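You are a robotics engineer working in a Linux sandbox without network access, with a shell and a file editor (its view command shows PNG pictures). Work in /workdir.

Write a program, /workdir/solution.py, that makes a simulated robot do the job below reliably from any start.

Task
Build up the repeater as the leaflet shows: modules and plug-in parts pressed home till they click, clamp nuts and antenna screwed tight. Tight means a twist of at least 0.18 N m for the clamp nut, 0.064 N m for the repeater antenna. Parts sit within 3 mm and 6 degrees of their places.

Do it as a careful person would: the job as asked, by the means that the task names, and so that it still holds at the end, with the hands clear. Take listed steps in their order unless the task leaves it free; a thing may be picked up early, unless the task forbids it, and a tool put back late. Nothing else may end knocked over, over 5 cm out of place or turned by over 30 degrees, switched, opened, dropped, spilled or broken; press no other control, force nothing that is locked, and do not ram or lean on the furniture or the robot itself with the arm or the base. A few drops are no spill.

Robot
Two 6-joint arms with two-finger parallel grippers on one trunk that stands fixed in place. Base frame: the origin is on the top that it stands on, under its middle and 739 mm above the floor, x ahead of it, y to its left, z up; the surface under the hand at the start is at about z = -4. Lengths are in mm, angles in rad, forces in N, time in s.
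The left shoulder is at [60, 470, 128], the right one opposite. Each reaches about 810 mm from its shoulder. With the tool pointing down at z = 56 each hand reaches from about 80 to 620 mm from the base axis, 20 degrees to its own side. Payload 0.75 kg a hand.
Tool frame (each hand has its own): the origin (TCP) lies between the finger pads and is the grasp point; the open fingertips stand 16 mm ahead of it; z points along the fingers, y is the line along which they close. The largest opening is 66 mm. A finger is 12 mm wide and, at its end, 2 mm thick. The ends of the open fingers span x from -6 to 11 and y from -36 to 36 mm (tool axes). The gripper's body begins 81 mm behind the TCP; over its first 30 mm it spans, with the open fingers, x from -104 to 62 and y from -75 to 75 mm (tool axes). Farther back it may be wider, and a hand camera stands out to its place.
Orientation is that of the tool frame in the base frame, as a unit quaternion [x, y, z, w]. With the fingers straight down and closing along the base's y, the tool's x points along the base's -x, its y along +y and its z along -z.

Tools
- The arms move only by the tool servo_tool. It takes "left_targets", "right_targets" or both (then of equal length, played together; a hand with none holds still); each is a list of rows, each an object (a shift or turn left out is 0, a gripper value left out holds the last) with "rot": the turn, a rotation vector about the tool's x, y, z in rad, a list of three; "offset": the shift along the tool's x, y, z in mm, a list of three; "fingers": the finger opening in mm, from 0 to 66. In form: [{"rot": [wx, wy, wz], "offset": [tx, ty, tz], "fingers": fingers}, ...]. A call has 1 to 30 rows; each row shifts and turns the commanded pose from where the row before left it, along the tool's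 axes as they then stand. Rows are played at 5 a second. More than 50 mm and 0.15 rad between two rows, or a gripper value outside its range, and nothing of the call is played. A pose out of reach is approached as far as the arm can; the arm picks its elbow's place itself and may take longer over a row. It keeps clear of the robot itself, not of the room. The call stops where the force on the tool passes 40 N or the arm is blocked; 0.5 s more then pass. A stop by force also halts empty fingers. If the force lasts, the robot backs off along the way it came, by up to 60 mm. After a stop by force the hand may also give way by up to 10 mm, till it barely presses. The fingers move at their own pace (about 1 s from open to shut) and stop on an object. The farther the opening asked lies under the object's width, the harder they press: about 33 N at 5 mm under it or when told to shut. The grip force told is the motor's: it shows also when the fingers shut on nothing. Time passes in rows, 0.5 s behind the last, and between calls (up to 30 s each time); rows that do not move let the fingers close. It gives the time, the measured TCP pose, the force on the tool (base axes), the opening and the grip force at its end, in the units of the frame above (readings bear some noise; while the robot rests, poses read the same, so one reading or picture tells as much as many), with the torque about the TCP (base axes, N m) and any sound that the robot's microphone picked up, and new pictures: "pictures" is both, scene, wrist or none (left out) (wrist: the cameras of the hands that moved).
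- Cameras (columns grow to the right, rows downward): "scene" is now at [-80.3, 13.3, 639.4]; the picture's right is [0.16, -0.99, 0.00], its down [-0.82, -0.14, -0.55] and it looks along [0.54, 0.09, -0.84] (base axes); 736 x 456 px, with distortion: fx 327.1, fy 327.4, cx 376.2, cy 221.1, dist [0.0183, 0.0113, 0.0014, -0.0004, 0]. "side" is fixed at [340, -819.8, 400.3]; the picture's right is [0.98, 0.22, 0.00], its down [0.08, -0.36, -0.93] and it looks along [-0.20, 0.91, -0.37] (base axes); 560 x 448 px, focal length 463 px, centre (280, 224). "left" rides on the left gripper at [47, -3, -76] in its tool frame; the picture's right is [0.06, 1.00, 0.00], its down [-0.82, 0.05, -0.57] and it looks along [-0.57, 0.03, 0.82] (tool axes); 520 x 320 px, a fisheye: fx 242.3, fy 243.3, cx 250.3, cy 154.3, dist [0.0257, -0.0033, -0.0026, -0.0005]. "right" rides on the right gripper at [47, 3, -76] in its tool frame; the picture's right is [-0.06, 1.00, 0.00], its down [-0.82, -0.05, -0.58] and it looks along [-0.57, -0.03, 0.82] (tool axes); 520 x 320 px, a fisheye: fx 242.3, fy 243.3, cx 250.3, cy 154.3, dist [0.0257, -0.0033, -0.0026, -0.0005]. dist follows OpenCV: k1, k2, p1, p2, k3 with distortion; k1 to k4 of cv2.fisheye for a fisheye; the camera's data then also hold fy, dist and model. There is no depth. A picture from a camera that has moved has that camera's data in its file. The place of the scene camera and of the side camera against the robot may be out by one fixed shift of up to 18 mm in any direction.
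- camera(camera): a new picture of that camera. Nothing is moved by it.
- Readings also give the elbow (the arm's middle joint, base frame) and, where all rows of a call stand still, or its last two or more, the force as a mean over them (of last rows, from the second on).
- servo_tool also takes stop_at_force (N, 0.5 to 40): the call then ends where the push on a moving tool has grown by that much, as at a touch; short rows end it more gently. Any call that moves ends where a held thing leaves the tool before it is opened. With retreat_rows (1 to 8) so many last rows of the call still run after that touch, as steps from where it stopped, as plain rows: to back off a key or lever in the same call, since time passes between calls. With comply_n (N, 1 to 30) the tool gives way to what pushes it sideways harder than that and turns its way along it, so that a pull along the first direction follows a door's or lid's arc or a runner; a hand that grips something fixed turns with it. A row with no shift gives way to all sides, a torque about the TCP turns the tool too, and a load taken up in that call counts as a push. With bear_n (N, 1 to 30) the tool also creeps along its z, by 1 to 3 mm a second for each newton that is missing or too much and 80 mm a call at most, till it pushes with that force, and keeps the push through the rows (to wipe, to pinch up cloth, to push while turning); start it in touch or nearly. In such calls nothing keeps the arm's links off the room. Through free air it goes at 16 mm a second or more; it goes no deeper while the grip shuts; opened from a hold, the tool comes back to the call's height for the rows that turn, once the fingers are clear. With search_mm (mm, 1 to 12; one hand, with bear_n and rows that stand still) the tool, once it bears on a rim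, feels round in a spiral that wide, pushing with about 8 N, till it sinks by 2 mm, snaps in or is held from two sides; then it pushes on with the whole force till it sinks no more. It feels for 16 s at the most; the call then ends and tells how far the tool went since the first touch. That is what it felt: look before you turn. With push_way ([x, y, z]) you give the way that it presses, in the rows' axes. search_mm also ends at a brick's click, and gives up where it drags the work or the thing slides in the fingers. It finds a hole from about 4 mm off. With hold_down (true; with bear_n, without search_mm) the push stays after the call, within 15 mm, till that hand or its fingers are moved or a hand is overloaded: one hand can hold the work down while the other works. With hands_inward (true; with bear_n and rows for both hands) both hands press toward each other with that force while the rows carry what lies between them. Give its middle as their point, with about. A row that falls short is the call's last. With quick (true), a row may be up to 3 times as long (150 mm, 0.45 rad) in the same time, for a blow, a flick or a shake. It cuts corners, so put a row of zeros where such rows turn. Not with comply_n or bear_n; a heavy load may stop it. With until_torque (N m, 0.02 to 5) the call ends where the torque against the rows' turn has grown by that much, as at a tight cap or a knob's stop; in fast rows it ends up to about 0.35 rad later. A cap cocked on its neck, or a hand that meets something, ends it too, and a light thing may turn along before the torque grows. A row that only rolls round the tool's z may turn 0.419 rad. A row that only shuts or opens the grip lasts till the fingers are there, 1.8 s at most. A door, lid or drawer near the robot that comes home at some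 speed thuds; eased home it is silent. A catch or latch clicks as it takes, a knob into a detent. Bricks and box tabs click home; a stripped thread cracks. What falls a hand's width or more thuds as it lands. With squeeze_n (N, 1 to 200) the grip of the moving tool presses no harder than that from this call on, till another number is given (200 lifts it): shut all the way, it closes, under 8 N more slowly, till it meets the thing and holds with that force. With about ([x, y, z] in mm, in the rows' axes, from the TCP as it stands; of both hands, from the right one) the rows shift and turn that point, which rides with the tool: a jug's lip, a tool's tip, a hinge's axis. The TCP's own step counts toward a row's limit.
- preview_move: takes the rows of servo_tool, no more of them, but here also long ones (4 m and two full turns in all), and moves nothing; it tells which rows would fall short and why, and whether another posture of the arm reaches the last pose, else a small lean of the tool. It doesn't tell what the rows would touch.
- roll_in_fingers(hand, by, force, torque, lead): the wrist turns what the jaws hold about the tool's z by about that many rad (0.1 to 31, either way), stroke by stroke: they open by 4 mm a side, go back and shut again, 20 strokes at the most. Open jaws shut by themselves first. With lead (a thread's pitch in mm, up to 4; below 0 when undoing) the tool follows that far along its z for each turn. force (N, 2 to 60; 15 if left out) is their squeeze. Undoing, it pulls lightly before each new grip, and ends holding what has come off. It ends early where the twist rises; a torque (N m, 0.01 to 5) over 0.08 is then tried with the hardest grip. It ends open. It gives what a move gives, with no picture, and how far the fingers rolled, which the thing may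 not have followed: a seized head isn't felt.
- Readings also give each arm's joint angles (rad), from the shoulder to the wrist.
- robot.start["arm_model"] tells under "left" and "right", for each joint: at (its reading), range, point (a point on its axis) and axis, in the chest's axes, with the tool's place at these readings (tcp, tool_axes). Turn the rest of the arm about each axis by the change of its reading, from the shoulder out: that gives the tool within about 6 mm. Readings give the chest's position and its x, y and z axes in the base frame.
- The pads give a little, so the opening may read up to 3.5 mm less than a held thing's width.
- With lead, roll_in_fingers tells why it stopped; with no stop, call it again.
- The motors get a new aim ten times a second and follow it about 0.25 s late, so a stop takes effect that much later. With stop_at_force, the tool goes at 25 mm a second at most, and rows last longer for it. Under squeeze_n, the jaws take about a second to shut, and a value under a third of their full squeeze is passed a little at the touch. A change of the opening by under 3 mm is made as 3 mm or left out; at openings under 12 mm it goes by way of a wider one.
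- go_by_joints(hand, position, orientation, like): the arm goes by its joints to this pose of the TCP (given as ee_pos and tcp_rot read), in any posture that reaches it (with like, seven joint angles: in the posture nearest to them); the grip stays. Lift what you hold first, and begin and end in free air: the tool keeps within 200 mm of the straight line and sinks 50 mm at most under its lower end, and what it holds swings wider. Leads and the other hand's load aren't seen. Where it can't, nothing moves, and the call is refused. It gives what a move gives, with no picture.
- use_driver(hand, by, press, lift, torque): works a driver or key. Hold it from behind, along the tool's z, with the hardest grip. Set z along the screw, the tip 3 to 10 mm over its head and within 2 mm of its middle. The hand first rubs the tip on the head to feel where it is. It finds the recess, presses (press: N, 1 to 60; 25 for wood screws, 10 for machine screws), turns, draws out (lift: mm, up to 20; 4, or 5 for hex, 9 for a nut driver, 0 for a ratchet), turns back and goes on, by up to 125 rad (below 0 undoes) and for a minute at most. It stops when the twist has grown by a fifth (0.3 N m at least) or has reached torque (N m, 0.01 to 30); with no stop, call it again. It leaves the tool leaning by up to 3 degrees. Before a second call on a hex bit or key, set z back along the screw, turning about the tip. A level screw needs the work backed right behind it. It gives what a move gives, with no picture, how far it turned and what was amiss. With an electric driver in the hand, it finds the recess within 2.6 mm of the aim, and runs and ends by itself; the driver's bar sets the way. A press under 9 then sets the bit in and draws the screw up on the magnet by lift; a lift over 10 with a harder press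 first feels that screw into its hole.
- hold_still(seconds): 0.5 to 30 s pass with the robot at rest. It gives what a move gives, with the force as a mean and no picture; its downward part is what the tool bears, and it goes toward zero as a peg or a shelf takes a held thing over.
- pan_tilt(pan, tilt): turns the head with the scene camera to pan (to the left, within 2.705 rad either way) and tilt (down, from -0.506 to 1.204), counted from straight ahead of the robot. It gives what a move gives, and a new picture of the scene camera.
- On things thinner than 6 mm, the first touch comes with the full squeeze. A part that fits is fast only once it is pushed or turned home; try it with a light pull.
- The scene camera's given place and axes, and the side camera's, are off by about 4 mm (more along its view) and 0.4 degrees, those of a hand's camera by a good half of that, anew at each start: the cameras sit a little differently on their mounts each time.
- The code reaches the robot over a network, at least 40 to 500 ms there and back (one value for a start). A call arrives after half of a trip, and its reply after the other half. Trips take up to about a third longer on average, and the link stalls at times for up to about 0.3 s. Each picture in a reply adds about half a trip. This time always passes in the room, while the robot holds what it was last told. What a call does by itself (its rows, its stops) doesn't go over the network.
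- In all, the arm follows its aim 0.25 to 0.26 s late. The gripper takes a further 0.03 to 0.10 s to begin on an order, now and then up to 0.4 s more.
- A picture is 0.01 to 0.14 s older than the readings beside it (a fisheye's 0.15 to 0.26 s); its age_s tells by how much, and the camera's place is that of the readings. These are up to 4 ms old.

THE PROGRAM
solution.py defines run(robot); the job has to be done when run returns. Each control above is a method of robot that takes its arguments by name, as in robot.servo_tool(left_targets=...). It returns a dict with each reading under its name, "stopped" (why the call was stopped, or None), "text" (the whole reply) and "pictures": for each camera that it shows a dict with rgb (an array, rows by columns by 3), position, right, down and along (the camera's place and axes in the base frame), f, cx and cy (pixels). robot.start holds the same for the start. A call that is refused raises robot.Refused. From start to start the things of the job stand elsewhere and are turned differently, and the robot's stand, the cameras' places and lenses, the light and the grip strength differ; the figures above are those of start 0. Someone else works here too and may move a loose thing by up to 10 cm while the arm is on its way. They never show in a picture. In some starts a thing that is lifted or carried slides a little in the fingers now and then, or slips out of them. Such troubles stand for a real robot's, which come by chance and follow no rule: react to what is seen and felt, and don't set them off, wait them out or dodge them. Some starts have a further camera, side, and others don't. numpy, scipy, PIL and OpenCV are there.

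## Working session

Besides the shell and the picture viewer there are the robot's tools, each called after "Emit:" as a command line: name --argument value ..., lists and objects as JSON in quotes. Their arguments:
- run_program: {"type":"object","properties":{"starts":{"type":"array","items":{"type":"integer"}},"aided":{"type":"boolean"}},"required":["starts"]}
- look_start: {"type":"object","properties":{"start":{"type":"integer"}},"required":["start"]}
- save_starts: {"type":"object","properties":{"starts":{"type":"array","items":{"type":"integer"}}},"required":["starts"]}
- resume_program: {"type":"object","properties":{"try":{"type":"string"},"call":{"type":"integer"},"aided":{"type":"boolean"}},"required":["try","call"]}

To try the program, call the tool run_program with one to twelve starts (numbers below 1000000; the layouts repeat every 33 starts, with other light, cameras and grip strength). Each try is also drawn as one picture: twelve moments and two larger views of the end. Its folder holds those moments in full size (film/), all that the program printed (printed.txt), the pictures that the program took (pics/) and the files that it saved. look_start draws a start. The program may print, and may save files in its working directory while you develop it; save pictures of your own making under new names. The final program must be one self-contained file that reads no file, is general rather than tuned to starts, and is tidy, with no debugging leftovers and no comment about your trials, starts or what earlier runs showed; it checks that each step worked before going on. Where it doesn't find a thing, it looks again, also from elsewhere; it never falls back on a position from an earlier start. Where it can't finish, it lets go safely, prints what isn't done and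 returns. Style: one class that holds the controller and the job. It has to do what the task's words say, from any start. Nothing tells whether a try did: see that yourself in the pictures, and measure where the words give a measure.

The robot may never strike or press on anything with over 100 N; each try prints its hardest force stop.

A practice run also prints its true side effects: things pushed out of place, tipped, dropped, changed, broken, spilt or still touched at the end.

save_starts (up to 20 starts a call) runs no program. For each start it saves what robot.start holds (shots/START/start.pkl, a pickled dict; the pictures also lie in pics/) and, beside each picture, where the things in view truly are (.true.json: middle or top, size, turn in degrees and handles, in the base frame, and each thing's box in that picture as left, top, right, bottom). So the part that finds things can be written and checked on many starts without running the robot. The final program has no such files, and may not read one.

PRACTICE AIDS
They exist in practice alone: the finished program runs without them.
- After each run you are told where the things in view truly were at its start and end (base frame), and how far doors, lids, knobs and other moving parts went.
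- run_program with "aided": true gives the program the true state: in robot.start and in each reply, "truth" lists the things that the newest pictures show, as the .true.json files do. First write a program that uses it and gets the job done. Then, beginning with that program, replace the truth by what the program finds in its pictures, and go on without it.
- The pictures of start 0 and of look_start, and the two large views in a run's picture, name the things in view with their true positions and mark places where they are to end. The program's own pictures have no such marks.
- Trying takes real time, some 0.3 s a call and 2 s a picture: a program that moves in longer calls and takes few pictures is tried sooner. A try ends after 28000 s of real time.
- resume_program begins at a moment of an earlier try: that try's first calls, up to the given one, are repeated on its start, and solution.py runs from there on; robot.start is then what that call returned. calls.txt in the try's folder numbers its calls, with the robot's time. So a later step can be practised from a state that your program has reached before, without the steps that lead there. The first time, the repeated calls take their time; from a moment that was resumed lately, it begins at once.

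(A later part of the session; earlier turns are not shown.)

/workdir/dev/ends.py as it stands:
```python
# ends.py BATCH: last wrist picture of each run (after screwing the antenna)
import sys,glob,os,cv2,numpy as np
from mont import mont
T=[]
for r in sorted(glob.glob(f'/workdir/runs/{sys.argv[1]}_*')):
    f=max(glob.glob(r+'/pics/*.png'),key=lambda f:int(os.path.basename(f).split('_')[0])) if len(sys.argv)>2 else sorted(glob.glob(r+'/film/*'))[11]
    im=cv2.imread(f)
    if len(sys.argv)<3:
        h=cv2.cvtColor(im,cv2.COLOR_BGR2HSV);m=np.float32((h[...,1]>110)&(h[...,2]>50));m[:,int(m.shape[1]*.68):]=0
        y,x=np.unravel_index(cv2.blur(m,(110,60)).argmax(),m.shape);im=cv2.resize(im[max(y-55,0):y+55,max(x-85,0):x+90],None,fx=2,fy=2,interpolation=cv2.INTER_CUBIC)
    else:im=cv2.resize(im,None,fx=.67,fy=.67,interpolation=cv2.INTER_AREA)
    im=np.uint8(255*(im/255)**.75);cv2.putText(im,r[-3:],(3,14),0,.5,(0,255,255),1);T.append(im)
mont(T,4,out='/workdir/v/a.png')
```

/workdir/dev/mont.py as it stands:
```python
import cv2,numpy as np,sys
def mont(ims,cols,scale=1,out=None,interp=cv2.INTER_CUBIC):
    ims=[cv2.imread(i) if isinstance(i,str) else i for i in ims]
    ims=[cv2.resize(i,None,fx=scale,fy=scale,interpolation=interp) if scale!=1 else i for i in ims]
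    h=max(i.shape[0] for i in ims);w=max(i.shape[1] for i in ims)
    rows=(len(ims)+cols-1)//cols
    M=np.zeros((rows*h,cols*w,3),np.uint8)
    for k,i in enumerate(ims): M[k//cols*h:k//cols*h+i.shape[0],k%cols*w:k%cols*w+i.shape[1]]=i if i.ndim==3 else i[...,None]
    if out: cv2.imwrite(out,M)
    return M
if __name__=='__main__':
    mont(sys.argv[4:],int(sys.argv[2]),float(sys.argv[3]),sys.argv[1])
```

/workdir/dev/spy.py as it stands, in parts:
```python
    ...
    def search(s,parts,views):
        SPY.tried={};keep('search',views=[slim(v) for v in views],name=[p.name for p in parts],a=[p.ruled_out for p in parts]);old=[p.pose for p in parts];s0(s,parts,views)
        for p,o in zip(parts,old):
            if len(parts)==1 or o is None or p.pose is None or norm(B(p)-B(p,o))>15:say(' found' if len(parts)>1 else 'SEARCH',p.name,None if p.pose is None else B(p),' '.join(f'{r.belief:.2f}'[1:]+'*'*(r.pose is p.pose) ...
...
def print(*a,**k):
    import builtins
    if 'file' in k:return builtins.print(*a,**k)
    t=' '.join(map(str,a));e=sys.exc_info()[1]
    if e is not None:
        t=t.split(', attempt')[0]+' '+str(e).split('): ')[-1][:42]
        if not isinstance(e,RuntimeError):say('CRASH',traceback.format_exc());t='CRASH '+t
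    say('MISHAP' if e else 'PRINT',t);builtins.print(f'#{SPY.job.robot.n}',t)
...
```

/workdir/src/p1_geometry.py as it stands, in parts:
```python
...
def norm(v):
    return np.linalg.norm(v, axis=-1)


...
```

Emit:
run_program --starts '[497,498,499,500,501,502,503,504,505,506,507,508]'

```text
start 497: the program ran to its end; ended at 1969 s after 797 calls; force stops 0; side effects: none; picture: runs/045_start497/film.png
truly, at the start (base frame, mm): clamp bar middle [138.0, 65.0, 15.0], turned -69.0 degrees; power module middle [460.0, 347.0, 14.0], turned 83.0 degrees; receiver module middle [277.0, 296.0, 14.0], turned 93.0 degrees; control module middle [430.0, 463.0, 14.0], turned -112.0 degrees; transmitter module middle [90.0, 288.0, 14.0], turned -71.0 degrees; orange link plug middle [58.0, -295.0, 4.0], turned -95.0 degrees; white link plug middle [564.0, -263.0, 4.0], turned -170.0 degrees; black link plug middle [299.0, -399.0, 4.0], turned 11.0 degrees; purple channel crystal middle [392.0, -54.0, 3.0], turned -9.0 degrees; teal channel crystal middle [110.0, -98.0, 3.0], turned -150.0 degrees; pink channel crystal middle [471.0, -353.0, 3.0], turned 29.0 degrees; brown channel crystal middle [26.0, -169.0, 3.0], turned -37.0 degrees; blade fuse middle [112.0, -249.0, 2.0], turned -135.0 degrees; blade fuse middle [454.0, -263.0, 2.0], turned -178.0 degrees; plan key middle [222.0, -339.0, 29.0], turned -89.0 degrees; squelch knob middle [478.0, -198.0, 7.0], turned -59.0 degrees
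truly, at the end (base frame, mm): clamp bar middle [330.0, 54.0, 75.0], turned -89.0 degrees; power module middle [284.0, 131.0, 40.0], turned -89.0 degrees; receiver module middle [285.0, 79.0, 40.0], turned -89.0 degrees; control module middle [286.0, 27.0, 45.0], turned -89.0 degrees; transmitter module middle [286.0, -25.0, 40.0], turned -89.0 degrees; orange link plug middle [237.0, 104.0, 75.0], turned -89.0 degrees; white link plug middle [237.0, 52.0, 75.0], turned -90.0 degrees; black link plug middle [238.0, 0.0, 75.0], turned -89.0 degrees; purple channel crystal middle [269.0, 79.0, 78.0], turned 91.0 degrees; teal channel crystal middle [299.0, 79.0, 78.0], turned 90.0 degrees; pink channel crystal middle [270.0, -25.0, 78.0], turned 91.0 degrees; brown channel crystal middle [300.0, -25.0, 78.0], turned 91.0 degrees; blade fuse middle [268.0, 130.0, 76.0], turned -89.0 degrees; blade fuse middle [298.0, 131.0, 76.0], turned 90.0 degrees; plan key middle [269.0, 26.0, 83.0], turned -89.0 degrees; squelch knob middle [300.0, 27.0, 79.0], turned -155.0 degrees
receiver module, attempt 1: it is not where it was
The repeater is built up.

start 498: the program ran to its end; ended at 1926 s after 778 calls; force stops 0; side effects: none; picture: runs/045_start498/film.png
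truly, at the start (base frame, mm): clamp bar middle [198.0, 48.0, 17.0], turned -99.0 degrees; power module middle [450.0, 425.0, 16.0], turned 76.0 degrees; receiver module middle [242.0, 276.0, 16.0], turned -147.0 degrees; control module middle [264.0, 432.0, 16.0], turned -109.0 degrees; transmitter module middle [425.0, 286.0, 16.0], turned -59.0 degrees; orange link plug middle [321.0, -224.0, 23.0], turned -87.0 degrees; white link plug middle [185.0, -259.0, 6.0], turned 29.0 degrees; black link plug middle [192.0, -139.0, 6.0], turned -176.0 degrees; purple channel crystal middle [631.0, -196.0, 5.0], turned -91.0 degrees; teal channel crystal middle [251.0, -247.0, 5.0], turned 151.0 degrees; pink channel crystal middle [283.0, -388.0, 5.0], turned 138.0 degrees; brown channel crystal middle [550.0, -189.0, 5.0], turned 159.0 degrees; blade fuse middle [252.0, -317.0, 4.0], turned 91.0 degrees; blade fuse middle [500.0, -52.0, 4.0], turned 175.0 degrees; plan key middle [328.0, -343.0, 31.0], turned -87.0 degrees; squelch knob middle [463.0, -384.0, 9.0], turned -60.0 degrees
truly, at the end (base frame, mm): clamp bar middle [423.0, 51.0, 77.0], turned -88.0 degrees; power module middle [373.0, 127.0, 42.0], turned -88.0 degrees; receiver module middle [376.0, 75.0, 42.0], turned -88.0 degrees; control module middle [378.0, 23.0, 47.0], turned -87.0 degrees; transmitter module middle [380.0, -29.0, 42.0], turned -88.0 degrees; orange link plug middle [327.0, 99.0, 77.0], turned -88.0 degrees; white link plug middle [329.0, 47.0, 77.0], turned 92.0 degrees; black link plug middle [331.0, -5.0, 77.0], turned 92.0 degrees; purple channel crystal middle [360.0, 75.0, 80.0], turned 92.0 degrees; teal channel crystal middle [390.0, 76.0, 80.0], turned 92.0 degrees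; pink channel crystal middle [364.0, -29.0, 80.0], turned 93.0 degrees; brown channel crystal middle [394.0, -28.0, 80.0], turned 92.0 degrees; blade fuse middle [357.0, 126.0, 78.0], turned 92.0 degrees; blade fuse middle [387.0, 128.0, 78.0], turned 92.0 degrees; plan key middle [362.0, 22.0, 85.0], turned -88.0 degrees; squelch knob middle [392.0, 24.0, 81.0], turned -126.0 degrees
The repeater is built up.

start 499: the program ran to its end; ended at 2018 s after 756 calls; force stops 0; side effects: none; picture: runs/045_start499/film.png
truly, at the start (base frame, mm): clamp bar middle [225.0, 92.0, 9.0], turned -92.0 degrees; power module middle [269.0, 552.0, 8.0], turned 141.0 degrees; receiver module middle [93.0, 270.0, 8.0], turned 145.0 degrees; control module middle [420.0, 265.0, 8.0], turned 95.0 degrees; transmitter module middle [437.0, 389.0, 8.0], turned -152.0 degrees; orange link plug middle [574.0, -272.0, -2.0], turned -179.0 degrees; white link plug middle [169.0, -47.0, -2.0], turned 93.0 degrees; black link plug middle [328.0, -90.0, -2.0], turned 163.0 degrees; purple channel crystal middle [489.0, -19.0, -2.0], turned 43.0 degrees; teal channel crystal middle [569.0, -191.0, -2.0], turned -88.0 degrees; pink channel crystal middle [194.0, -126.0, -2.0], turned 107.0 degrees; brown channel crystal middle [190.0, -276.0, -2.0], turned -47.0 degrees; blade fuse middle [141.0, 85.0, -3.0], turned -114.0 degrees; blade fuse middle [167.0, -188.0, -3.0], turned -31.0 degrees; plan key middle [331.0, -323.0, 23.0], turned -86.0 degrees; squelch knob middle [570.0, -339.0, 1.0], turned 73.0 degrees
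truly, at the end (base frame, mm): clamp bar middle [418.0, 75.0, 69.0], turned 94.0 degrees; power module middle [367.0, 149.0, 34.0], turned -86.0 degrees; receiver module middle [371.0, 97.0, 34.0], turned -86.0 degrees; control module middle [375.0, 45.0, 39.0], turned -86.0 degrees; transmitter module middle [378.0, -7.0, 34.0], turned -86.0 degrees; orange link plug middle [321.0, 119.0, 69.0], turned 94.0 degrees; white link plug middle [325.0, 68.0, 69.0], turned 94.0 degrees; black link plug middle [328.0, 16.0, 69.0], turned 95.0 degrees; purple channel crystal middle [355.0, 96.0, 72.0], turned 94.0 degrees; teal channel crystal middle [385.0, 98.0, 72.0], turned 95.0 degrees; pink channel crystal middle [362.0, -8.0, 72.0], turned 94.0 degrees; brown channel crystal middle [392.0, -6.0, 72.0], turned 95.0 degrees; blade fuse middle [381.0, 150.0, 71.0], turned 94.0 degrees; blade fuse middle [351.0, 147.0, 70.0], turned 94.0 degrees; plan key middle [359.0, 44.0, 78.0], turned -88.0 degrees; squelch knob middle [389.0, 46.0, 73.0], turned 16.0 degrees
The repeater is built up.

start 500: the program ran to its end; ended at 1883 s after 817 calls; force stops 0; side effects: none; picture: runs/045_start500/film.png
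truly, at the start (base frame, mm): clamp bar middle [214.0, 54.0, 8.0], turned -77.0 degrees; power module middle [375.0, 366.0, 21.0], turned -100.0 degrees; receiver module middle [170.0, 283.0, 7.0], turned 8.0 degrees; control module middle [395.0, 510.0, 7.0], turned 68.0 degrees; transmitter module middle [326.0, 252.0, 7.0], turned -10.0 degrees; orange link plug middle [600.0, -335.0, -3.0], turned 26.0 degrees; white link plug middle [216.0, -162.0, -3.0], turned -76.0 degrees; black link plug middle [140.0, -4.0, -3.0], turned 39.0 degrees; purple channel crystal middle [159.0, -212.0, -4.0], turned 110.0 degrees; teal channel crystal middle [523.0, -183.0, -4.0], turned -109.0 degrees; pink channel crystal middle [127.0, -332.0, -4.0], turned -27.0 degrees; brown channel crystal middle [295.0, -422.0, -4.0], turned 114.0 degrees; blade fuse middle [432.0, -114.0, -5.0], turned 68.0 degrees; blade fuse middle [471.0, -21.0, -5.0], turned -81.0 degrees; plan key middle [301.0, -349.0, 22.0], turned -87.0 degrees; squelch knob middle [515.0, -285.0, 0.0], turned -50.0 degrees
truly, at the end (base frame, mm): clamp bar middle [398.0, 45.0, 67.0], turned -88.0 degrees; power module middle [348.0, 121.0, 32.0], turned -87.0 degrees; receiver module middle [351.0, 69.0, 32.0], turned -88.0 degrees; control module middle [353.0, 17.0, 38.0], turned -88.0 degrees; transmitter module middle [355.0, -35.0, 33.0], turned -87.0 degrees; orange link plug middle [302.0, 93.0, 68.0], turned 93.0 degrees; white link plug middle [304.0, 42.0, 68.0], turned 93.0 degrees; black link plug middle [306.0, -11.0, 68.0], turned 93.0 degrees; purple channel crystal middle [335.0, 69.0, 71.0], turned 93.0 degrees; teal channel crystal middle [365.0, 70.0, 71.0], turned 93.0 degrees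; pink channel crystal middle [339.0, -35.0, 71.0], turned 92.0 degrees; brown channel crystal middle [369.0, -34.0, 71.0], turned 93.0 degrees; blade fuse middle [362.0, 122.0, 69.0], turned 93.0 degrees; blade fuse middle [332.0, 120.0, 68.0], turned 92.0 degrees; plan key middle [337.0, 16.0, 76.0], turned -86.0 degrees; squelch knob middle [367.0, 18.0, 72.0], turned -170.0 degrees
The repeater is built up.

start 501: the program ran to its end; ended at 2030 s after 813 calls; force stops 1, the hardest at 40 N; side effects: none; picture: runs/045_start501/film.png
truly, at the start (base frame, mm): clamp bar middle [180.0, 45.0, 14.0], turned -88.0 degrees; power module middle [181.0, 276.0, 13.0], turned -49.0 degrees; receiver module middle [394.0, 243.0, 27.0], turned -94.0 degrees; control module middle [248.0, 498.0, 13.0], turned 165.0 degrees; transmitter module middle [479.0, 353.0, 13.0], turned -58.0 degrees; orange link plug middle [95.0, -320.0, 3.0], turned -132.0 degrees; white link plug middle [506.0, -228.0, 3.0], turned 113.0 degrees; black link plug middle [343.0, -114.0, 3.0], turned 175.0 degrees; purple channel crystal middle [128.0, -149.0, 2.0], turned -174.0 degrees; teal channel crystal middle [150.0, -307.0, 2.0], turned -67.0 degrees; pink channel crystal middle [441.0, -53.0, 2.0], turned 86.0 degrees; brown channel crystal middle [52.0, -94.0, 2.0], turned 172.0 degrees; blade fuse middle [442.0, -270.0, 1.0], turned -73.0 degrees; blade fuse middle [91.0, -228.0, 1.0], turned -90.0 degrees; plan key middle [231.0, -341.0, 28.0], turned -93.0 degrees; squelch knob middle [224.0, -181.0, 24.0], turned 56.0 degrees
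truly, at the end (base frame, mm): clamp bar middle [368.0, 42.0, 73.0], turned -94.0 degrees; power module middle [327.0, 123.0, 38.0], turned -93.0 degrees; receiver module middle [324.0, 71.0, 38.0], turned -93.0 degrees; control module middle [321.0, 19.0, 43.0], turned -93.0 degrees; transmitter module middle [318.0, -33.0, 39.0], turned -93.0 degrees; orange link plug middle [277.0, 100.0, 74.0], turned 87.0 degrees; white link plug middle [275.0, 48.0, 74.0], turned 88.0 degrees; black link plug middle [272.0, -4.0, 74.0], turned 87.0 degrees; purple channel crystal middle [308.0, 72.0, 77.0], turned 86.0 degrees; teal channel crystal middle [338.0, 70.0, 76.0], turned 88.0 degrees; pink channel crystal middle [302.0, -32.0, 77.0], turned 87.0 degrees; brown channel crystal middle [332.0, -34.0, 77.0], turned 85.0 degrees; blade fuse middle [311.0, 123.0, 74.0], turned 87.0 degrees; blade fuse middle [341.0, 122.0, 74.0], turned 86.0 degrees; plan key middle [305.0, 20.0, 82.0], turned 87.0 degrees; squelch knob middle [335.0, 18.0, 78.0], turned 85.0 degrees
power module, attempt 1: stopped in row 8 (left hand): the held thing left the tool; the commanded pose is now the measured one
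front fuse, attempt 1: it does not click
front fuse, attempt 2: stopped in row 4 (left hand): the force on the tool passed its limit at 40 N (the readings are from after the stop); the commanded pose is now the measured one
The repeater is built up.

start 502: the program ran to its end; ended at 1870 s after 759 calls; force stops 0; side effects: none; picture: runs/045_start502/film.png
truly, at the start (base frame, mm): clamp bar middle [231.0, 76.0, 9.0], turned -89.0 degrees; power module middle [399.0, 345.0, 8.0], turned 88.0 degrees; receiver module middle [481.0, 118.0, 8.0], turned -176.0 degrees; control module middle [229.0, 511.0, 8.0], turned -136.0 degrees; transmitter module middle [221.0, 355.0, 8.0], turned 116.0 degrees; orange link plug middle [601.0, -219.0, -2.0], turned 177.0 degrees; white link plug middle [234.0, -399.0, -2.0], turned 5.0 degrees; black link plug middle [143.0, 31.0, -2.0], turned 122.0 degrees; purple channel crystal middle [131.0, -34.0, -3.0], turned 73.0 degrees; teal channel crystal middle [168.0, 169.0, -3.0], turned 50.0 degrees; pink channel crystal middle [407.0, -381.0, -3.0], turned 87.0 degrees; brown channel crystal middle [193.0, -66.0, -3.0], turned -170.0 degrees; blade fuse middle [217.0, -121.0, -4.0], turned -159.0 degrees; blade fuse middle [159.0, -188.0, -4.0], turned -136.0 degrees; plan key middle [307.0, -327.0, 23.0], turned -87.0 degrees; squelch knob middle [211.0, -334.0, 1.0], turned 119.0 degrees
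truly, at the end (base frame, mm): clamp bar middle [404.0, 68.0, 69.0], turned -88.0 degrees; power module middle [356.0, 143.0, 34.0], turned -88.0 degrees; receiver module middle [358.0, 91.0, 34.0], turned -88.0 degrees; control module middle [360.0, 39.0, 39.0], turned -88.0 degrees; transmitter module middle [363.0, -12.0, 34.0], turned -88.0 degrees; orange link plug middle [309.0, 115.0, 69.0], turned 92.0 degrees; white link plug middle [311.0, 64.0, 69.0], turned 92.0 degrees; black link plug middle [314.0, 12.0, 69.0], turned 92.0 degrees; purple channel crystal middle [342.0, 91.0, 72.0], turned 93.0 degrees; teal channel crystal middle [372.0, 92.0, 72.0], turned 92.0 degrees; pink channel crystal middle [347.0, -13.0, 72.0], turned 93.0 degrees; brown channel crystal middle [377.0, -12.0, 72.0], turned 93.0 degrees; blade fuse middle [370.0, 144.0, 70.0], turned 92.0 degrees; blade fuse middle [340.0, 142.0, 70.0], turned 93.0 degrees; plan key middle [345.0, 38.0, 77.0], turned -86.0 degrees; squelch knob middle [375.0, 40.0, 73.0], turned -149.0 degrees
rear fuse, attempt 1: it does not click
The repeater is built up.

start 503: the program ran to its end; ended at 2233 s after 852 calls; force stops 0; side effects: none; picture: runs/045_start503/film.png
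truly, at the start (base frame, mm): clamp bar middle [220.0, 192.0, 14.0], turned -89.0 degrees; power module middle [405.0, 482.0, 27.0], turned -81.0 degrees; receiver module middle [76.0, 301.0, 13.0], turned 79.0 degrees; control module middle [277.0, 615.0, 13.0], turned -53.0 degrees; transmitter module middle [389.0, 355.0, 13.0], turned 99.0 degrees; orange link plug middle [572.0, -132.0, 3.0], turned 126.0 degrees; white link plug middle [448.0, -324.0, 3.0], turned 179.0 degrees; black link plug middle [109.0, -135.0, 3.0], turned -135.0 degrees; purple channel crystal middle [188.0, -240.0, 2.0], turned 149.0 degrees; teal channel crystal middle [98.0, 50.0, 2.0], turned 1.0 degrees; pink channel crystal middle [212.0, -78.0, 2.0], turned -114.0 degrees; brown channel crystal middle [136.0, -292.0, 2.0], turned -43.0 degrees; blade fuse middle [176.0, 24.0, 1.0], turned 6.0 degrees; blade fuse middle [450.0, 11.0, 1.0], turned 129.0 degrees; plan key middle [295.0, -271.0, 28.0], turned -86.0 degrees; squelch knob middle [238.0, -33.0, 6.0], turned -174.0 degrees
truly, at the end (base frame, mm): clamp bar middle [386.0, 126.0, 74.0], turned 94.0 degrees; power module middle [335.0, 201.0, 39.0], turned -86.0 degrees; receiver module middle [339.0, 149.0, 39.0], turned -86.0 degrees; control module middle [342.0, 97.0, 44.0], turned -86.0 degrees; transmitter module middle [346.0, 45.0, 39.0], turned -86.0 degrees; orange link plug middle [289.0, 172.0, 74.0], turned 94.0 degrees; white link plug middle [293.0, 120.0, 74.0], turned 93.0 degrees; black link plug middle [296.0, 68.0, 74.0], turned 94.0 degrees; purple channel crystal middle [323.0, 148.0, 77.0], turned 94.0 degrees; teal channel crystal middle [353.0, 150.0, 77.0], turned 93.0 degrees; pink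 channel crystal middle [330.0, 44.0, 77.0], turned 95.0 degrees; brown channel crystal middle [360.0, 46.0, 77.0], turned 94.0 degrees; blade fuse middle [320.0, 200.0, 75.0], turned -85.0 degrees; blade fuse middle [349.0, 202.0, 75.0], turned 94.0 degrees; plan key middle [326.0, 96.0, 82.0], turned -87.0 degrees; squelch knob middle [356.0, 98.0, 78.0], turned 40.0 degrees
orange link, attempt 1: the fingers did not close on it
The repeater is built up.

start 504: the program ran to its end; ended at 1850 s after 715 calls; force stops 0; side effects: none; picture: runs/045_start504/film.png
truly, at the start (base frame, mm): clamp bar middle [239.0, 106.0, 10.0], turned -94.0 degrees; power module middle [251.0, 333.0, 9.0], turned 61.0 degrees; receiver module middle [437.0, 247.0, 23.0], turned -98.0 degrees; control module middle [272.0, 496.0, 9.0], turned 28.0 degrees; transmitter module middle [474.0, 384.0, 9.0], turned 51.0 degrees; orange link plug middle [109.0, -328.0, -1.0], turned 127.0 degrees; white link plug middle [126.0, -117.0, -1.0], turned -65.0 degrees; black link plug middle [202.0, -104.0, -1.0], turned 68.0 degrees; purple channel crystal middle [213.0, -285.0, -1.0], turned 68.0 degrees; teal channel crystal middle [255.0, -409.0, -1.0], turned -47.0 degrees; pink channel crystal middle [539.0, -450.0, -1.0], turned -39.0 degrees; brown channel crystal middle [657.0, -238.0, -1.0], turned 51.0 degrees; blade fuse middle [573.0, -390.0, -2.0], turned -155.0 degrees; blade fuse middle [44.0, -97.0, -2.0], turned 174.0 degrees; plan key middle [281.0, -346.0, 24.0], turned -93.0 degrees; squelch knob middle [213.0, -236.0, 2.0], turned 55.0 degrees
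truly, at the end (base frame, mm): clamp bar middle [419.0, 28.0, 70.0], turned 87.0 degrees; power module middle [378.0, 108.0, 35.0], turned -93.0 degrees; receiver module middle [376.0, 56.0, 35.0], turned -93.0 degrees; control module middle [373.0, 4.0, 40.0], turned -93.0 degrees; transmitter module middle [370.0, -48.0, 35.0], turned -93.0 degrees; orange link plug middle [329.0, 84.0, 70.0], turned 87.0 degrees; white link plug middle [326.0, 32.0, 70.0], turned 88.0 degrees; black link plug middle [324.0, -19.0, 70.0], turned 87.0 degrees; purple channel crystal middle [360.0, 57.0, 73.0], turned 89.0 degrees; teal channel crystal middle [390.0, 55.0, 73.0], turned 88.0 degrees; pink channel crystal middle [354.0, -47.0, 73.0], turned 87.0 degrees; brown channel crystal middle [384.0, -49.0, 73.0], turned 87.0 degrees; blade fuse middle [362.0, 108.0, 71.0], turned 87.0 degrees; blade fuse middle [392.0, 107.0, 71.0], turned 86.0 degrees; plan key middle [357.0, 5.0, 78.0], turned -94.0 degrees; squelch knob middle [387.0, 3.0, 74.0], turned 158.0 degrees
The repeater is built up.

start 505: the program ran to its end; ended at 1930 s after 784 calls; force stops 0; side effects: none; picture: runs/045_start505/film.png
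truly, at the start (base frame, mm): clamp bar middle [208.0, 29.0, 10.0], turned -73.0 degrees; power module middle [210.0, 261.0, 9.0], turned 18.0 degrees; receiver module middle [514.0, 363.0, 9.0], turned 100.0 degrees; control module middle [423.0, 516.0, 9.0], turned 107.0 degrees; transmitter module middle [341.0, 400.0, 9.0], turned -106.0 degrees; orange link plug middle [484.0, -2.0, -1.0], turned -65.0 degrees; white link plug middle [157.0, -147.0, -1.0], turned -80.0 degrees; black link plug middle [346.0, -391.0, -1.0], turned 2.0 degrees; purple channel crystal middle [98.0, -282.0, -1.0], turned -142.0 degrees; teal channel crystal middle [253.0, -236.0, -1.0], turned 3.0 degrees; pink channel crystal middle [598.0, -266.0, -1.0], turned 75.0 degrees; brown channel crystal middle [442.0, -110.0, -1.0], turned 88.0 degrees; blade fuse middle [598.0, -196.0, -2.0], turned -159.0 degrees; blade fuse middle [406.0, -399.0, -2.0], turned -16.0 degrees; plan key middle [306.0, -339.0, 24.0], turned -90.0 degrees; squelch knob middle [549.0, -198.0, 2.0], turned 82.0 degrees
truly, at the end (base frame, mm): clamp bar middle [421.0, 50.0, 70.0], turned -90.0 degrees; power module middle [376.0, 128.0, 35.0], turned -90.0 degrees; receiver module middle [376.0, 76.0, 35.0], turned -90.0 degrees; control module middle [376.0, 24.0, 40.0], turned -90.0 degrees; transmitter module middle [376.0, -28.0, 35.0], turned -90.0 degrees; orange link plug middle [328.0, 103.0, 70.0], turned 89.0 degrees; white link plug middle [328.0, 51.0, 70.0], turned 90.0 degrees; black link plug middle [328.0, -1.0, 70.0], turned 90.0 degrees; purple channel crystal middle [360.0, 77.0, 73.0], turned 90.0 degrees; teal channel crystal middle [390.0, 76.0, 73.0], turned 91.0 degrees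; pink channel crystal middle [360.0, -27.0, 73.0], turned 90.0 degrees; brown channel crystal middle [390.0, -28.0, 73.0], turned 89.0 degrees; blade fuse middle [390.0, 128.0, 71.0], turned 90.0 degrees; blade fuse middle [360.0, 129.0, 72.0], turned 90.0 degrees; plan key middle [360.0, 24.0, 78.0], turned -90.0 degrees; squelch knob middle [390.0, 24.0, 74.0], turned 18.0 degrees
power module, attempt 1: stopped in row 12 (left hand): the held thing left the tool; the commanded pose is now the measured one
The repeater is built up.

start 506: the program ran to its end; ended at 1774 s after 726 calls; force stops 0; side effects: none; picture: runs/045_start506/film.png
truly, at the start (base frame, mm): clamp bar middle [224.0, 25.0, 11.0], turned -86.0 degrees; power module middle [459.0, 239.0, 10.0], turned 6.0 degrees; receiver module middle [310.0, 372.0, 10.0], turned -109.0 degrees; control module middle [485.0, 434.0, 10.0], turned 151.0 degrees; transmitter module middle [139.0, 306.0, 10.0], turned -14.0 degrees; orange link plug middle [102.0, -238.0, 0.0], turned -172.0 degrees; white link plug middle [478.0, -13.0, 0.0], turned 108.0 degrees; black link plug middle [258.0, -240.0, 0.0], turned 91.0 degrees; purple channel crystal middle [486.0, -72.0, 0.0], turned 75.0 degrees; teal channel crystal middle [201.0, -196.0, 0.0], turned 68.0 degrees; pink channel crystal middle [182.0, -269.0, 0.0], turned 172.0 degrees; brown channel crystal middle [214.0, -145.0, 0.0], turned 71.0 degrees; blade fuse middle [124.0, 49.0, -1.0], turned 108.0 degrees; blade fuse middle [135.0, -73.0, -1.0], turned -102.0 degrees; plan key middle [320.0, -358.0, 25.0], turned -86.0 degrees; squelch knob middle [232.0, -395.0, 3.0], turned -178.0 degrees
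truly, at the end (base frame, mm): clamp bar middle [405.0, 40.0, 71.0], turned 94.0 degrees; power module middle [353.0, 114.0, 36.0], turned -86.0 degrees; receiver module middle [357.0, 62.0, 36.0], turned -86.0 degrees; control module middle [361.0, 10.0, 41.0], turned -86.0 degrees; transmitter module middle [365.0, -42.0, 36.0], turned -86.0 degrees; orange link plug middle [307.0, 84.0, 71.0], turned 95.0 degrees; white link plug middle [311.0, 32.0, 71.0], turned 94.0 degrees; black link plug middle [315.0, -19.0, 71.0], turned 95.0 degrees; purple channel crystal middle [341.0, 61.0, 74.0], turned 95.0 degrees; teal channel crystal middle [371.0, 63.0, 74.0], turned 95.0 degrees; pink channel crystal middle [349.0, -43.0, 74.0], turned 94.0 degrees; brown channel crystal middle [379.0, -41.0, 74.0], turned 95.0 degrees; blade fuse middle [337.0, 112.0, 72.0], turned 95.0 degrees; blade fuse middle [367.0, 115.0, 72.0], turned 94.0 degrees; plan key middle [344.0, 9.0, 80.0], turned -86.0 degrees; squelch knob middle [375.0, 11.0, 75.0], turned -26.0 degrees
transmitter module, attempt 1: it is not where it was
The repeater is built up.

start 507: the program ran to its end; ended at 2098 s after 734 calls; force stops 0; side effects: none; picture: runs/045_start507/film.png
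truly, at the start (base frame, mm): clamp bar middle [201.0, -26.0, 14.0], turned -87.0 degrees; power module middle [163.0, 266.0, 13.0], turned 26.0 degrees; receiver module middle [353.0, 234.0, 13.0], turned -80.0 degrees; control module middle [240.0, 422.0, 13.0], turned 7.0 degrees; transmitter module middle [407.0, 371.0, 13.0], turned -12.0 degrees; orange link plug middle [460.0, -72.0, 3.0], turned -129.0 degrees; white link plug middle [500.0, -186.0, 3.0], turned 132.0 degrees; black link plug middle [437.0, 2.0, 3.0], turned 107.0 degrees; purple channel crystal middle [566.0, -303.0, 2.0], turned -122.0 degrees; teal channel crystal middle [629.0, -211.0, 2.0], turned 133.0 degrees; pink channel crystal middle [655.0, -355.0, 2.0], turned -74.0 degrees; brown channel crystal middle [118.0, -14.0, 2.0], turned 57.0 degrees; blade fuse middle [217.0, -210.0, 1.0], turned -178.0 degrees; blade fuse middle [522.0, -397.0, 1.0], turned 174.0 degrees; plan key middle [307.0, -368.0, 28.0], turned -83.0 degrees; squelch knob middle [299.0, -417.0, 6.0], turned 37.0 degrees
truly, at the end (base frame, mm): clamp bar middle [376.0, 34.0, 74.0], turned -83.0 degrees; power module middle [322.0, 105.0, 39.0], turned -84.0 degrees; receiver module middle [328.0, 54.0, 39.0], turned -83.0 degrees; control module middle [334.0, 2.0, 44.0], turned -84.0 degrees; transmitter module middle [340.0, -50.0, 39.0], turned -83.0 degrees; orange link plug middle [277.0, 74.0, 74.0], turned 96.0 degrees; white link plug middle [283.0, 22.0, 74.0], turned 97.0 degrees; black link plug middle [289.0, -29.0, 74.0], turned 97.0 degrees; purple channel crystal middle [312.0, 52.0, 77.0], turned 97.0 degrees; teal channel crystal middle [342.0, 55.0, 77.0], turned 97.0 degrees; pink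 channel crystal middle [324.0, -51.0, 77.0], turned 96.0 degrees; brown channel crystal middle [354.0, -48.0, 77.0], turned 97.0 degrees; blade fuse middle [306.0, 104.0, 75.0], turned 97.0 degrees; blade fuse middle [336.0, 107.0, 75.0], turned 97.0 degrees; plan key middle [318.0, 0.0, 82.0], turned -83.0 degrees; squelch knob middle [348.0, 4.0, 78.0], turned 122.0 degrees
The repeater is built up.

start 508: the program ran to its end; ended at 2016 s after 783 calls; force stops 0; side effects: none; picture: runs/045_start508/film.png
truly, at the start (base frame, mm): clamp bar middle [206.0, 78.0, 13.0], turned -69.0 degrees; power module middle [295.0, 365.0, 12.0], turned -107.0 degrees; receiver module middle [385.0, 259.0, 12.0], turned 86.0 degrees; control module middle [428.0, 505.0, 12.0], turned -48.0 degrees; transmitter module middle [545.0, 326.0, 12.0], turned 71.0 degrees; orange link plug middle [214.0, -88.0, 2.0], turned 67.0 degrees; white link plug middle [219.0, -381.0, 2.0], turned 8.0 degrees; black link plug middle [228.0, -235.0, 2.0], turned 6.0 degrees; purple channel crystal middle [202.0, -159.0, 1.0], turned -51.0 degrees; teal channel crystal middle [280.0, -415.0, 1.0], turned 172.0 degrees; pink channel crystal middle [364.0, -411.0, 1.0], turned -165.0 degrees; brown channel crystal middle [136.0, -308.0, 1.0], turned 117.0 degrees; blade fuse middle [642.0, -321.0, 0.0], turned -124.0 degrees; blade fuse middle [431.0, -116.0, 0.0], turned 96.0 degrees; plan key middle [318.0, -350.0, 27.0], turned -89.0 degrees; squelch knob middle [495.0, 8.0, 5.0], turned 40.0 degrees
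truly, at the end (base frame, mm): clamp bar middle [423.0, 43.0, 72.0], turned -89.0 degrees; power module middle [376.0, 119.0, 37.0], turned -89.0 degrees; receiver module middle [377.0, 67.0, 37.0], turned -89.0 degrees; control module middle [378.0, 15.0, 43.0], turned -89.0 degrees; transmitter module middle [379.0, -37.0, 38.0], turned -89.0 degrees; orange link plug middle [328.0, 93.0, 73.0], turned 92.0 degrees; white link plug middle [329.0, 40.0, 73.0], turned 91.0 degrees; black link plug middle [331.0, -11.0, 73.0], turned 91.0 degrees; purple channel crystal middle [361.0, 67.0, 76.0], turned 92.0 degrees; teal channel crystal middle [391.0, 68.0, 76.0], turned 91.0 degrees; pink channel crystal middle [363.0, -37.0, 76.0], turned 92.0 degrees; brown channel crystal middle [393.0, -36.0, 76.0], turned 92.0 degrees; blade fuse middle [390.0, 120.0, 73.0], turned 91.0 degrees; blade fuse middle [360.0, 120.0, 74.0], turned 91.0 degrees; plan key middle [362.0, 15.0, 81.0], turned -89.0 degrees; squelch knob middle [392.0, 16.0, 77.0], turned 100.0 degrees
squelch knob, attempt 1: the fingers are blocked
The repeater is built up.
```

```bash
cd /workdir/dev; python ends.py 045
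```

```text
(no output)
```

View /workdir/v/a.png

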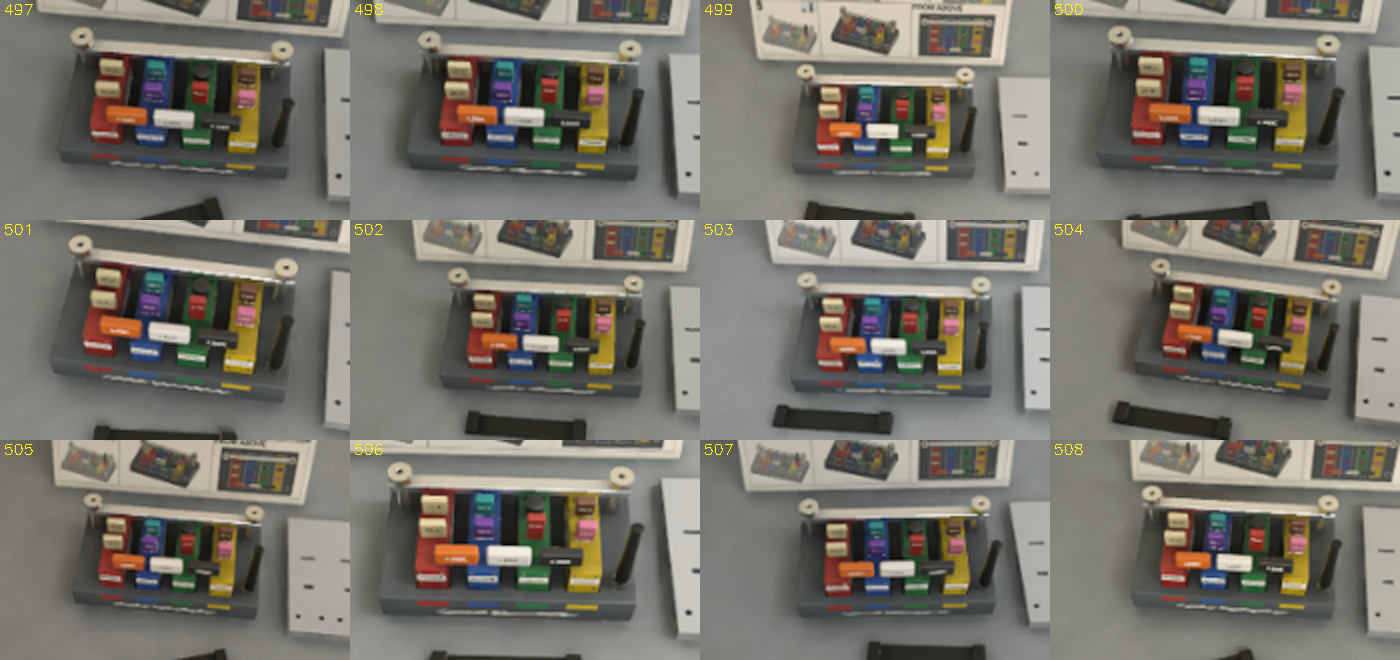

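```bash
cd /workdir; for f in $(grep -l "does not click" runs/0[234]*/dbg.txt); do echo "== $f"; grep -v -E "register True" $f | grep -B3 -A12 "MISHAP.*does not click" | grep -E "press|MISHAP|snap" | sed 's/  */ /g;s/\[ /[/g' | cut -c1-90 | head -12; done 2>&1 | head -50; python - <<'EOF'
import glob,re,numpy as np
D={}
for f in sorted(glob.glob('runs/0[34]*/dbg.txt')):
    name=None;prev=None;snap=False
    for l in open(f):
        if 'BEGIN' in l:name=l.split('BEGIN')[1].split()[-1];prev=None;snap=False
        if 'heard: snap' in l:snap=True
        m=re.search(r' (press|push) \w+ (\d+) \[(.*?)\] \[(.*?)\]',l)
        if m:
            cur=(m[1],int(m[2]),float(m[3].split()[2]),np.linalg.norm([float(x) for x in m[4].split()]))
            if snap:D.setdefault((name,m[1]),[]).append((cur[1],prev[3] if prev and prev[0]==cur[0] else 0,prev[2] if prev and prev[0]==cur[0] else np.nan,cur[2]));snap=False
            prev=cur
for k,v in sorted(D.items()):
    v=np.array(v);print(k,len(v),'push',np.percentile(v[:,0],[50,90,100]),'Fprev',np.percentile(v[:,1],[50,90,100]).round(),'h before',np.nanpercentile(v[:,2],[0,10,50]).round(1),'after',np.percentile(v[:,3],[0,50,90,100]).round(1))
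EOF
```

```text
== runs/022_start210/dbg.txt
#530 1545 press left 13 [-1.3 -0.3 3.5] [0.6 -1.1 17.2]
#531 1547 press left 18 [-3.2 -1.7 2.7] [-2.6 0.4 21.8]
#532 1548 press left 23 [-3.9 -2.2 2.3] [1.3 -4.5 35.2]
#533 1550 MISHAP front fuse it does not click
#538 1565 press left 6 [0.4 0.4 3.7] [0.4 -1.5 7.8]
#539 1567 press left 8 [0.8 -0.5 3.3] [3.1 -3.2 14.9]
#540 1569 press left 13 [0.9 -0.5 3.2] [2.8 -3.3 19.1]
#541 1570 servo_tool: None | heard: snap
#541 1570 press left 18 [3.2 1.2 -0.5] [1.1 -1.3 21.3]
#747 2156 press right 6 [0.3 -0.1 1.3] [1.7 2.8 0.4]
#748 2158 press right 8 [0.6 0.3 -2.4] [2.4 2.7 3.6]
#749 2160 press right 10 [-0.9 0.1 -5.7] [1.9 4.8 3.5]
== runs/022_start223/dbg.txt
#666 1590 press left 26 [-2.1 0. 9.1] [-3. 3.9 21.2]
#667 1591 press left 31 [-2. 0.1 9.1] [-4.7 6.7 23. ]
#668 1592 press left 36 [-2. 0.1 9. ] [4.1 -5.1 32.5]
#669 1594 MISHAP teal crystal it does not click
#690 1677 MISHAP teal crystal it is not seen
== runs/028_start233/dbg.txt
#772 1970 press right 6 [0.5 -1.2 3. ] [1.2 0.9 1.1]
#773 1972 press right 8 [0.4 -1.2 0. ] [-4. -9.8 -0.7]
#774 1974 press right 10 [-1. -0.9 -5.4] [-4.8 -11.5 -0.9]
#775 1975 MISHAP plan key it does not click
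== runs/028_start235/dbg.txt
#822 2185 press left 18 [-2.5 -2.2 3.6] [-3.1 4.6 22.2]
#823 2187 press left 23 [-2.5 -2.2 3.5] [-3.4 3. 28.4]
#824 2188 press left 28 [-2.5 -2.2 3.4] [-8. 10.7 32.1]
#825 2190 MISHAP plan key it does not click
('crystal', 'press') 32 push [18.  25.7 28. ] Fprev [16. 20. 22.] h before [-0.7 -0.1  1.1] after [-1.6  0.2  0.8  1.2]
('crystal', 'push') 253 push [18. 23. 28.] Fprev [16. 22. 29.] h before [-0.2  1.4  1.7] after [-1.   0.7  1.7  4.3]
('fuse', 'press') 65 push [18. 23. 26.] Fprev [16. 22. 25.] h before [0.5 1.  2.3] after [-2.3 -0.6  0.6  1.5]
('fuse', 'push') 72 push [23.  24.8 30. ] Fprev [16. 22. 30.] h before [-0.2  1.4  3.8] after [-3.2 -0.4  0.8  1.6]
('key', 'push') 72 push [23. 28. 30.] Fprev [15. 22. 28.] h before [-1.3  0.7  3.5] after [-5.9 -0.5  0.3  1.7]
('knob', 'press') 9 push [16. 21. 21.] Fprev [16. 21. 22.] h before [0.8 1.6 2. ] after [0.1 1.  1.6 1.7]
('knob', 'push') 59 push [18. 23. 28.] Fprev [15. 19. 25.] h before [-0.7  1.2  1.7] after [-3.8  0.5  0.9  1.4]
('link', 'press') 10 push [21. 23. 23.] Fprev [18. 21. 24.] h before [-0.6  0.3  0.6] after [-1.6 -0.3  0.2  0.8]
('link', 'push') 205 push [18. 23. 28.] Fprev [16. 20. 27.] h before [-0.6  0.2  1.1] after [-1.8  0.1  0.6  1.2]
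('module', 'press') 309 push [18. 20. 28.] Fprev [15. 19. 22.] h before [1.1 2.6 7.7] after [-0.9  0.5  1.3  2.3]
```

```bash
cd /workdir && cmp solution.py final_045.py && wc -l solution.py && grep -n "def press" -A70 src/p8_handle.py | head -150
```

```text
2253 solution.py
272:    def press(self, part):
273-        """Presses a part that stands in its seat home with the shut fingertips."""
274-        seat = self.chassis() @ part.seat
275-        touch = self.plan_touch(part, seat, place(seat, min(part.top, 60) * EZ))
276-        if touch is None:
277-            raise RuntimeError("no hand can press it")
278-        self.travel(touch.hand, joints_for(touch.hand, shift(z=30) @ touch.pose), fingers=0)
279-        self.glide(touch.hand, shift(z=part.proud + 1) @ touch.pose, 3)
280-        height = self.push_home(touch.hand, touch.pose, 6, 50)
281-        self.glide(touch.hand, shift(z=30) @ touch.pose, 8)
282-        if not self.clicked and not -4 < height < 1:
283-            raise RuntimeError("it does not click")
284-
285-    def roll(self, hand, angle, **options):
286-        """Turns the tool about its own axis."""
287-        count = int(abs(angle) / 0.41) + 1
288-        self.aims[hand], self.goals[hand] = self.aims[hand] @ turn("z", angle), self.goals[hand] + (0, 0, 0, 0, 0, angle)
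289-        self.command("servo_tool", **{f"{hand}_targets": [{"rot": [0, 0, angle / count]}] * count}, **options)
290-
291-    def stroke(self, part, hand, pose, angle, push=0.0, **options):
292-        """Grips a part at a tool pose, turns it and goes back open; gives whether its twist ended the turn."""
293-        start = joints_for(hand, leaned(hand, pose))
294-        self.relax(hand, goal=start)
295-        self.fingers(hand, 0)
296-        if abs(self.opening(hand) - part.grasps.widths[0]) > 3:
297-            raise RuntimeError("the fingers did not close on it")
298-        if push:
299-            self.relax(hand, push, self.goals[hand])
300-        self.roll(hand, angle, **options)
301-        stop = self.reading["stopped"]
302-        if push and not stop:
303-            self.relax(hand, goal=self.goals[hand])
304-        self.fingers(hand, part.size[0] + PICK_GAPE)
305-        if stop and "torque" not in stop:
306-            raise RuntimeError(stop)
307-        if stop:
308-            self.take_aim(hand)
309-        self.roll(hand, start[5] - self.goals[hand][5])
310-        return bool(stop)
311-
312-    def screw(self, part):
313-        """Runs a part down its thread and tightens it."""
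314-        hold = shift(z=max(part.top - 24, 3.5) + FINGER_TIP[2]) @ turn("y", np.pi)
315-        seat, torque = self.chassis() @ part.seat, TORQUES[part.kind]
316-        hand = min(HANDS, key=lambda hand: norm(seat[:3, 3] - SHOULDERS[hand]))
317-        start = turn("z", joints_for(hand, seat @ hold)[5] + STROKE / 2) @ shift(z=np.clip((part.pose - seat)[2, 3], 0, part.proud))
318-        above = leaned(hand, seat @ start @ hold @ shift(z=-STANDOFF))
319-        self.travel(hand, joints_for(hand, above), fingers=part.size[0] + PICK_GAPE, pictures="wrist")
320-        seat = self.find_seat(part, hand)
321-        part.pose = seat @ start
322-        self.glide(hand, leaned(hand, part.pose @ hold), 6, 2)
323-        self.settle(hand)
324-        for count in range(14):
325-            grasp = part.pose @ hold @ shift(-part.size[0] / 10)
326-            if (self.stroke(part, hand, part.pose @ hold, STROKE, 3.0 * (count == 0), until_torque=0.6 * torque)
327-                    and any(self.stroke(part, hand, grasp, 1.0, until_torque=1.05 * torque) for _ in range(4))):
328-                break
329-            part.pose[2, 3] = max(part.pose[2, 3] - PITCH * STROKE / (2 * np.pi), seat[2, 3])
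330-        else:
331-            raise RuntimeError("it does not get tight")
332-        # A stop turns the hand back a little, so the last strokes go on till the pads slip.
333-        for _ in range(3):
334-            self.stroke(part, hand, grasp, 0.6)
335-        reckoned = part.pose[2, 3]
336-        self.check_seat(part, hand)
337-        if min(reckoned, part.pose[2, 3]) > seat[2, 3] + 3.4:
338-            raise RuntimeError("it is tight before it is down")
339-
```

```bash
cd /workdir && cat src/p9_job.py
```

```text
    # ------------------------------------------------------------ the whole job

    def back_off(self):
        """After a mishap: frees the busy hand, and sets down what it holds."""
        hand, part = self.busy, self.held
        if hand is None:
            return
        self.relax(hand)
        if part and self.opening(hand) < 3:
            part.pose, self.held = self.tool(hand) @ self.grip, None
            middle = place(part.pose, part.middle)
            part.pose[:3, 3] += on_top(middle[None], self.supports(part))[0] + 10 * EZ - middle
        elif part and self.clicked:
            self.let_go(hand, 0)
        close = self.room_at(hand, self.joints(hand), self.opening(hand), self.bodies()) < 10
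        if self.held:
            if close:
                self.glide(hand, leaned(hand, shift(z=part.lift - 10) @ self.tool(hand)), 6)
            self.lay_down(part, hand)
        elif close:
            self.fingers(hand, min(self.opening(hand) + 4, OPEN))
            self.glide(hand, leaned(hand, self.tool(hand) @ shift(z=-STANDOFF)), 6)

    def set_aside(self, part):
        """Moves a loose part into the open; gives whether there was a way to."""
        move = self.plan(part, aside=True)
        if move:
            self.pick(part, move)
            self.put(part, move.hand, move.stop)
        return bool(move)

    def uncover(self, part):
        """Sets loose parts that lie on this one, or on its trace, aside; gives whether there were any."""
        moved = False
        for other in self.parts:
            pose = part.trace if part.pose is None else part.pose
            if other is part or other.seated or other.pose is None or pose is None:
                continue
            if part.pose is None and np.median(other.size) < 0.7 * np.median(part.size):
                continue
            if (clearance(balls_at(other.pose, other.balls), [(part.model, pose)]) < 12
                    and self.inspect(other, []) and (part.pose is None or lies_on(other, part))):
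                moved |= self.set_aside(other)
        return moved

    def clear_chassis(self, part):
        """Looks closely at other loose parts that seem to lie on the chassis, and sets them aside if they do."""
        for other in self.parts:
            if other is part or other.seated or not is_over(other, CHASSIS, self.chassis()):
                continue
            if not self.inspect(other, []):
                other.pose = None
            elif is_over(other, CHASSIS, self.chassis()):
                self.set_aside(other)

    def fetch(self, part):
        """Takes the part up so that it can be seated, if need be by way of the table; gives the hand."""
        for _ in range(7):
            move = self.plan(part)
            if move is None:
                self.drag(part)
                self.locate(part)
                continue
            self.pick(part, move)
            if move.stop is None:
                return move.hand
            self.put(part, move.hand, move.stop)
        raise RuntimeError("no grasp leads to its place")

    def install(self, part):
        """Takes a part from wherever it is to its seat and makes it fast."""
        if not self.clicked:
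            self.clear_chassis(part)
            self.uncover(part)
            self.locate(part)
            if self.uncover(part) or (not part.sure and self.set_aside(part)):
                self.locate(part)
            if not self.in_seat(part):
                self.insert(part, self.fetch(part))
        if part.kind in TORQUES:
            self.screw(part)
        elif part.kind != "bar" and not self.clicked:
            self.press(part)
        part.pose, part.seated, self.clicked = self.chassis() @ part.seat, True, False

    def attempt(self, what, step, *arguments):
        """Does a step, and anew after each mishap; gives whether it got done."""
        for count in range(ATTEMPTS):
            try:
                if count:
                    self.back_off()
                step(*arguments)
                return True
            except (RuntimeError, ValueError, IndexError, cv2.error, self.robot.Refused) as trouble:
                print(f"{what}, attempt {count + 1}: {trouble}")
        return False

    def withdraw(self):
        self.back_off()
        self.park()

    def build(self):
        """Fits the parts in the leaflet's order, as far as it gets, and takes the hands away."""
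        self.find_mounts()
        if self.attempt("looking round", self.take_stock):
            for part in self.parts:
                if not self.attempt(part.name, self.install, part):
                    break
        if not self.attempt("withdrawing", self.withdraw):
            print("Not done: taking the hands away.")
        undone = [part.name for part in self.parts if not part.seated]
        print(f"Not done: {', '.join(undone)}." if undone else "The repeater is built up.")


def run(robot):
    RepeaterJob(robot).build()
```

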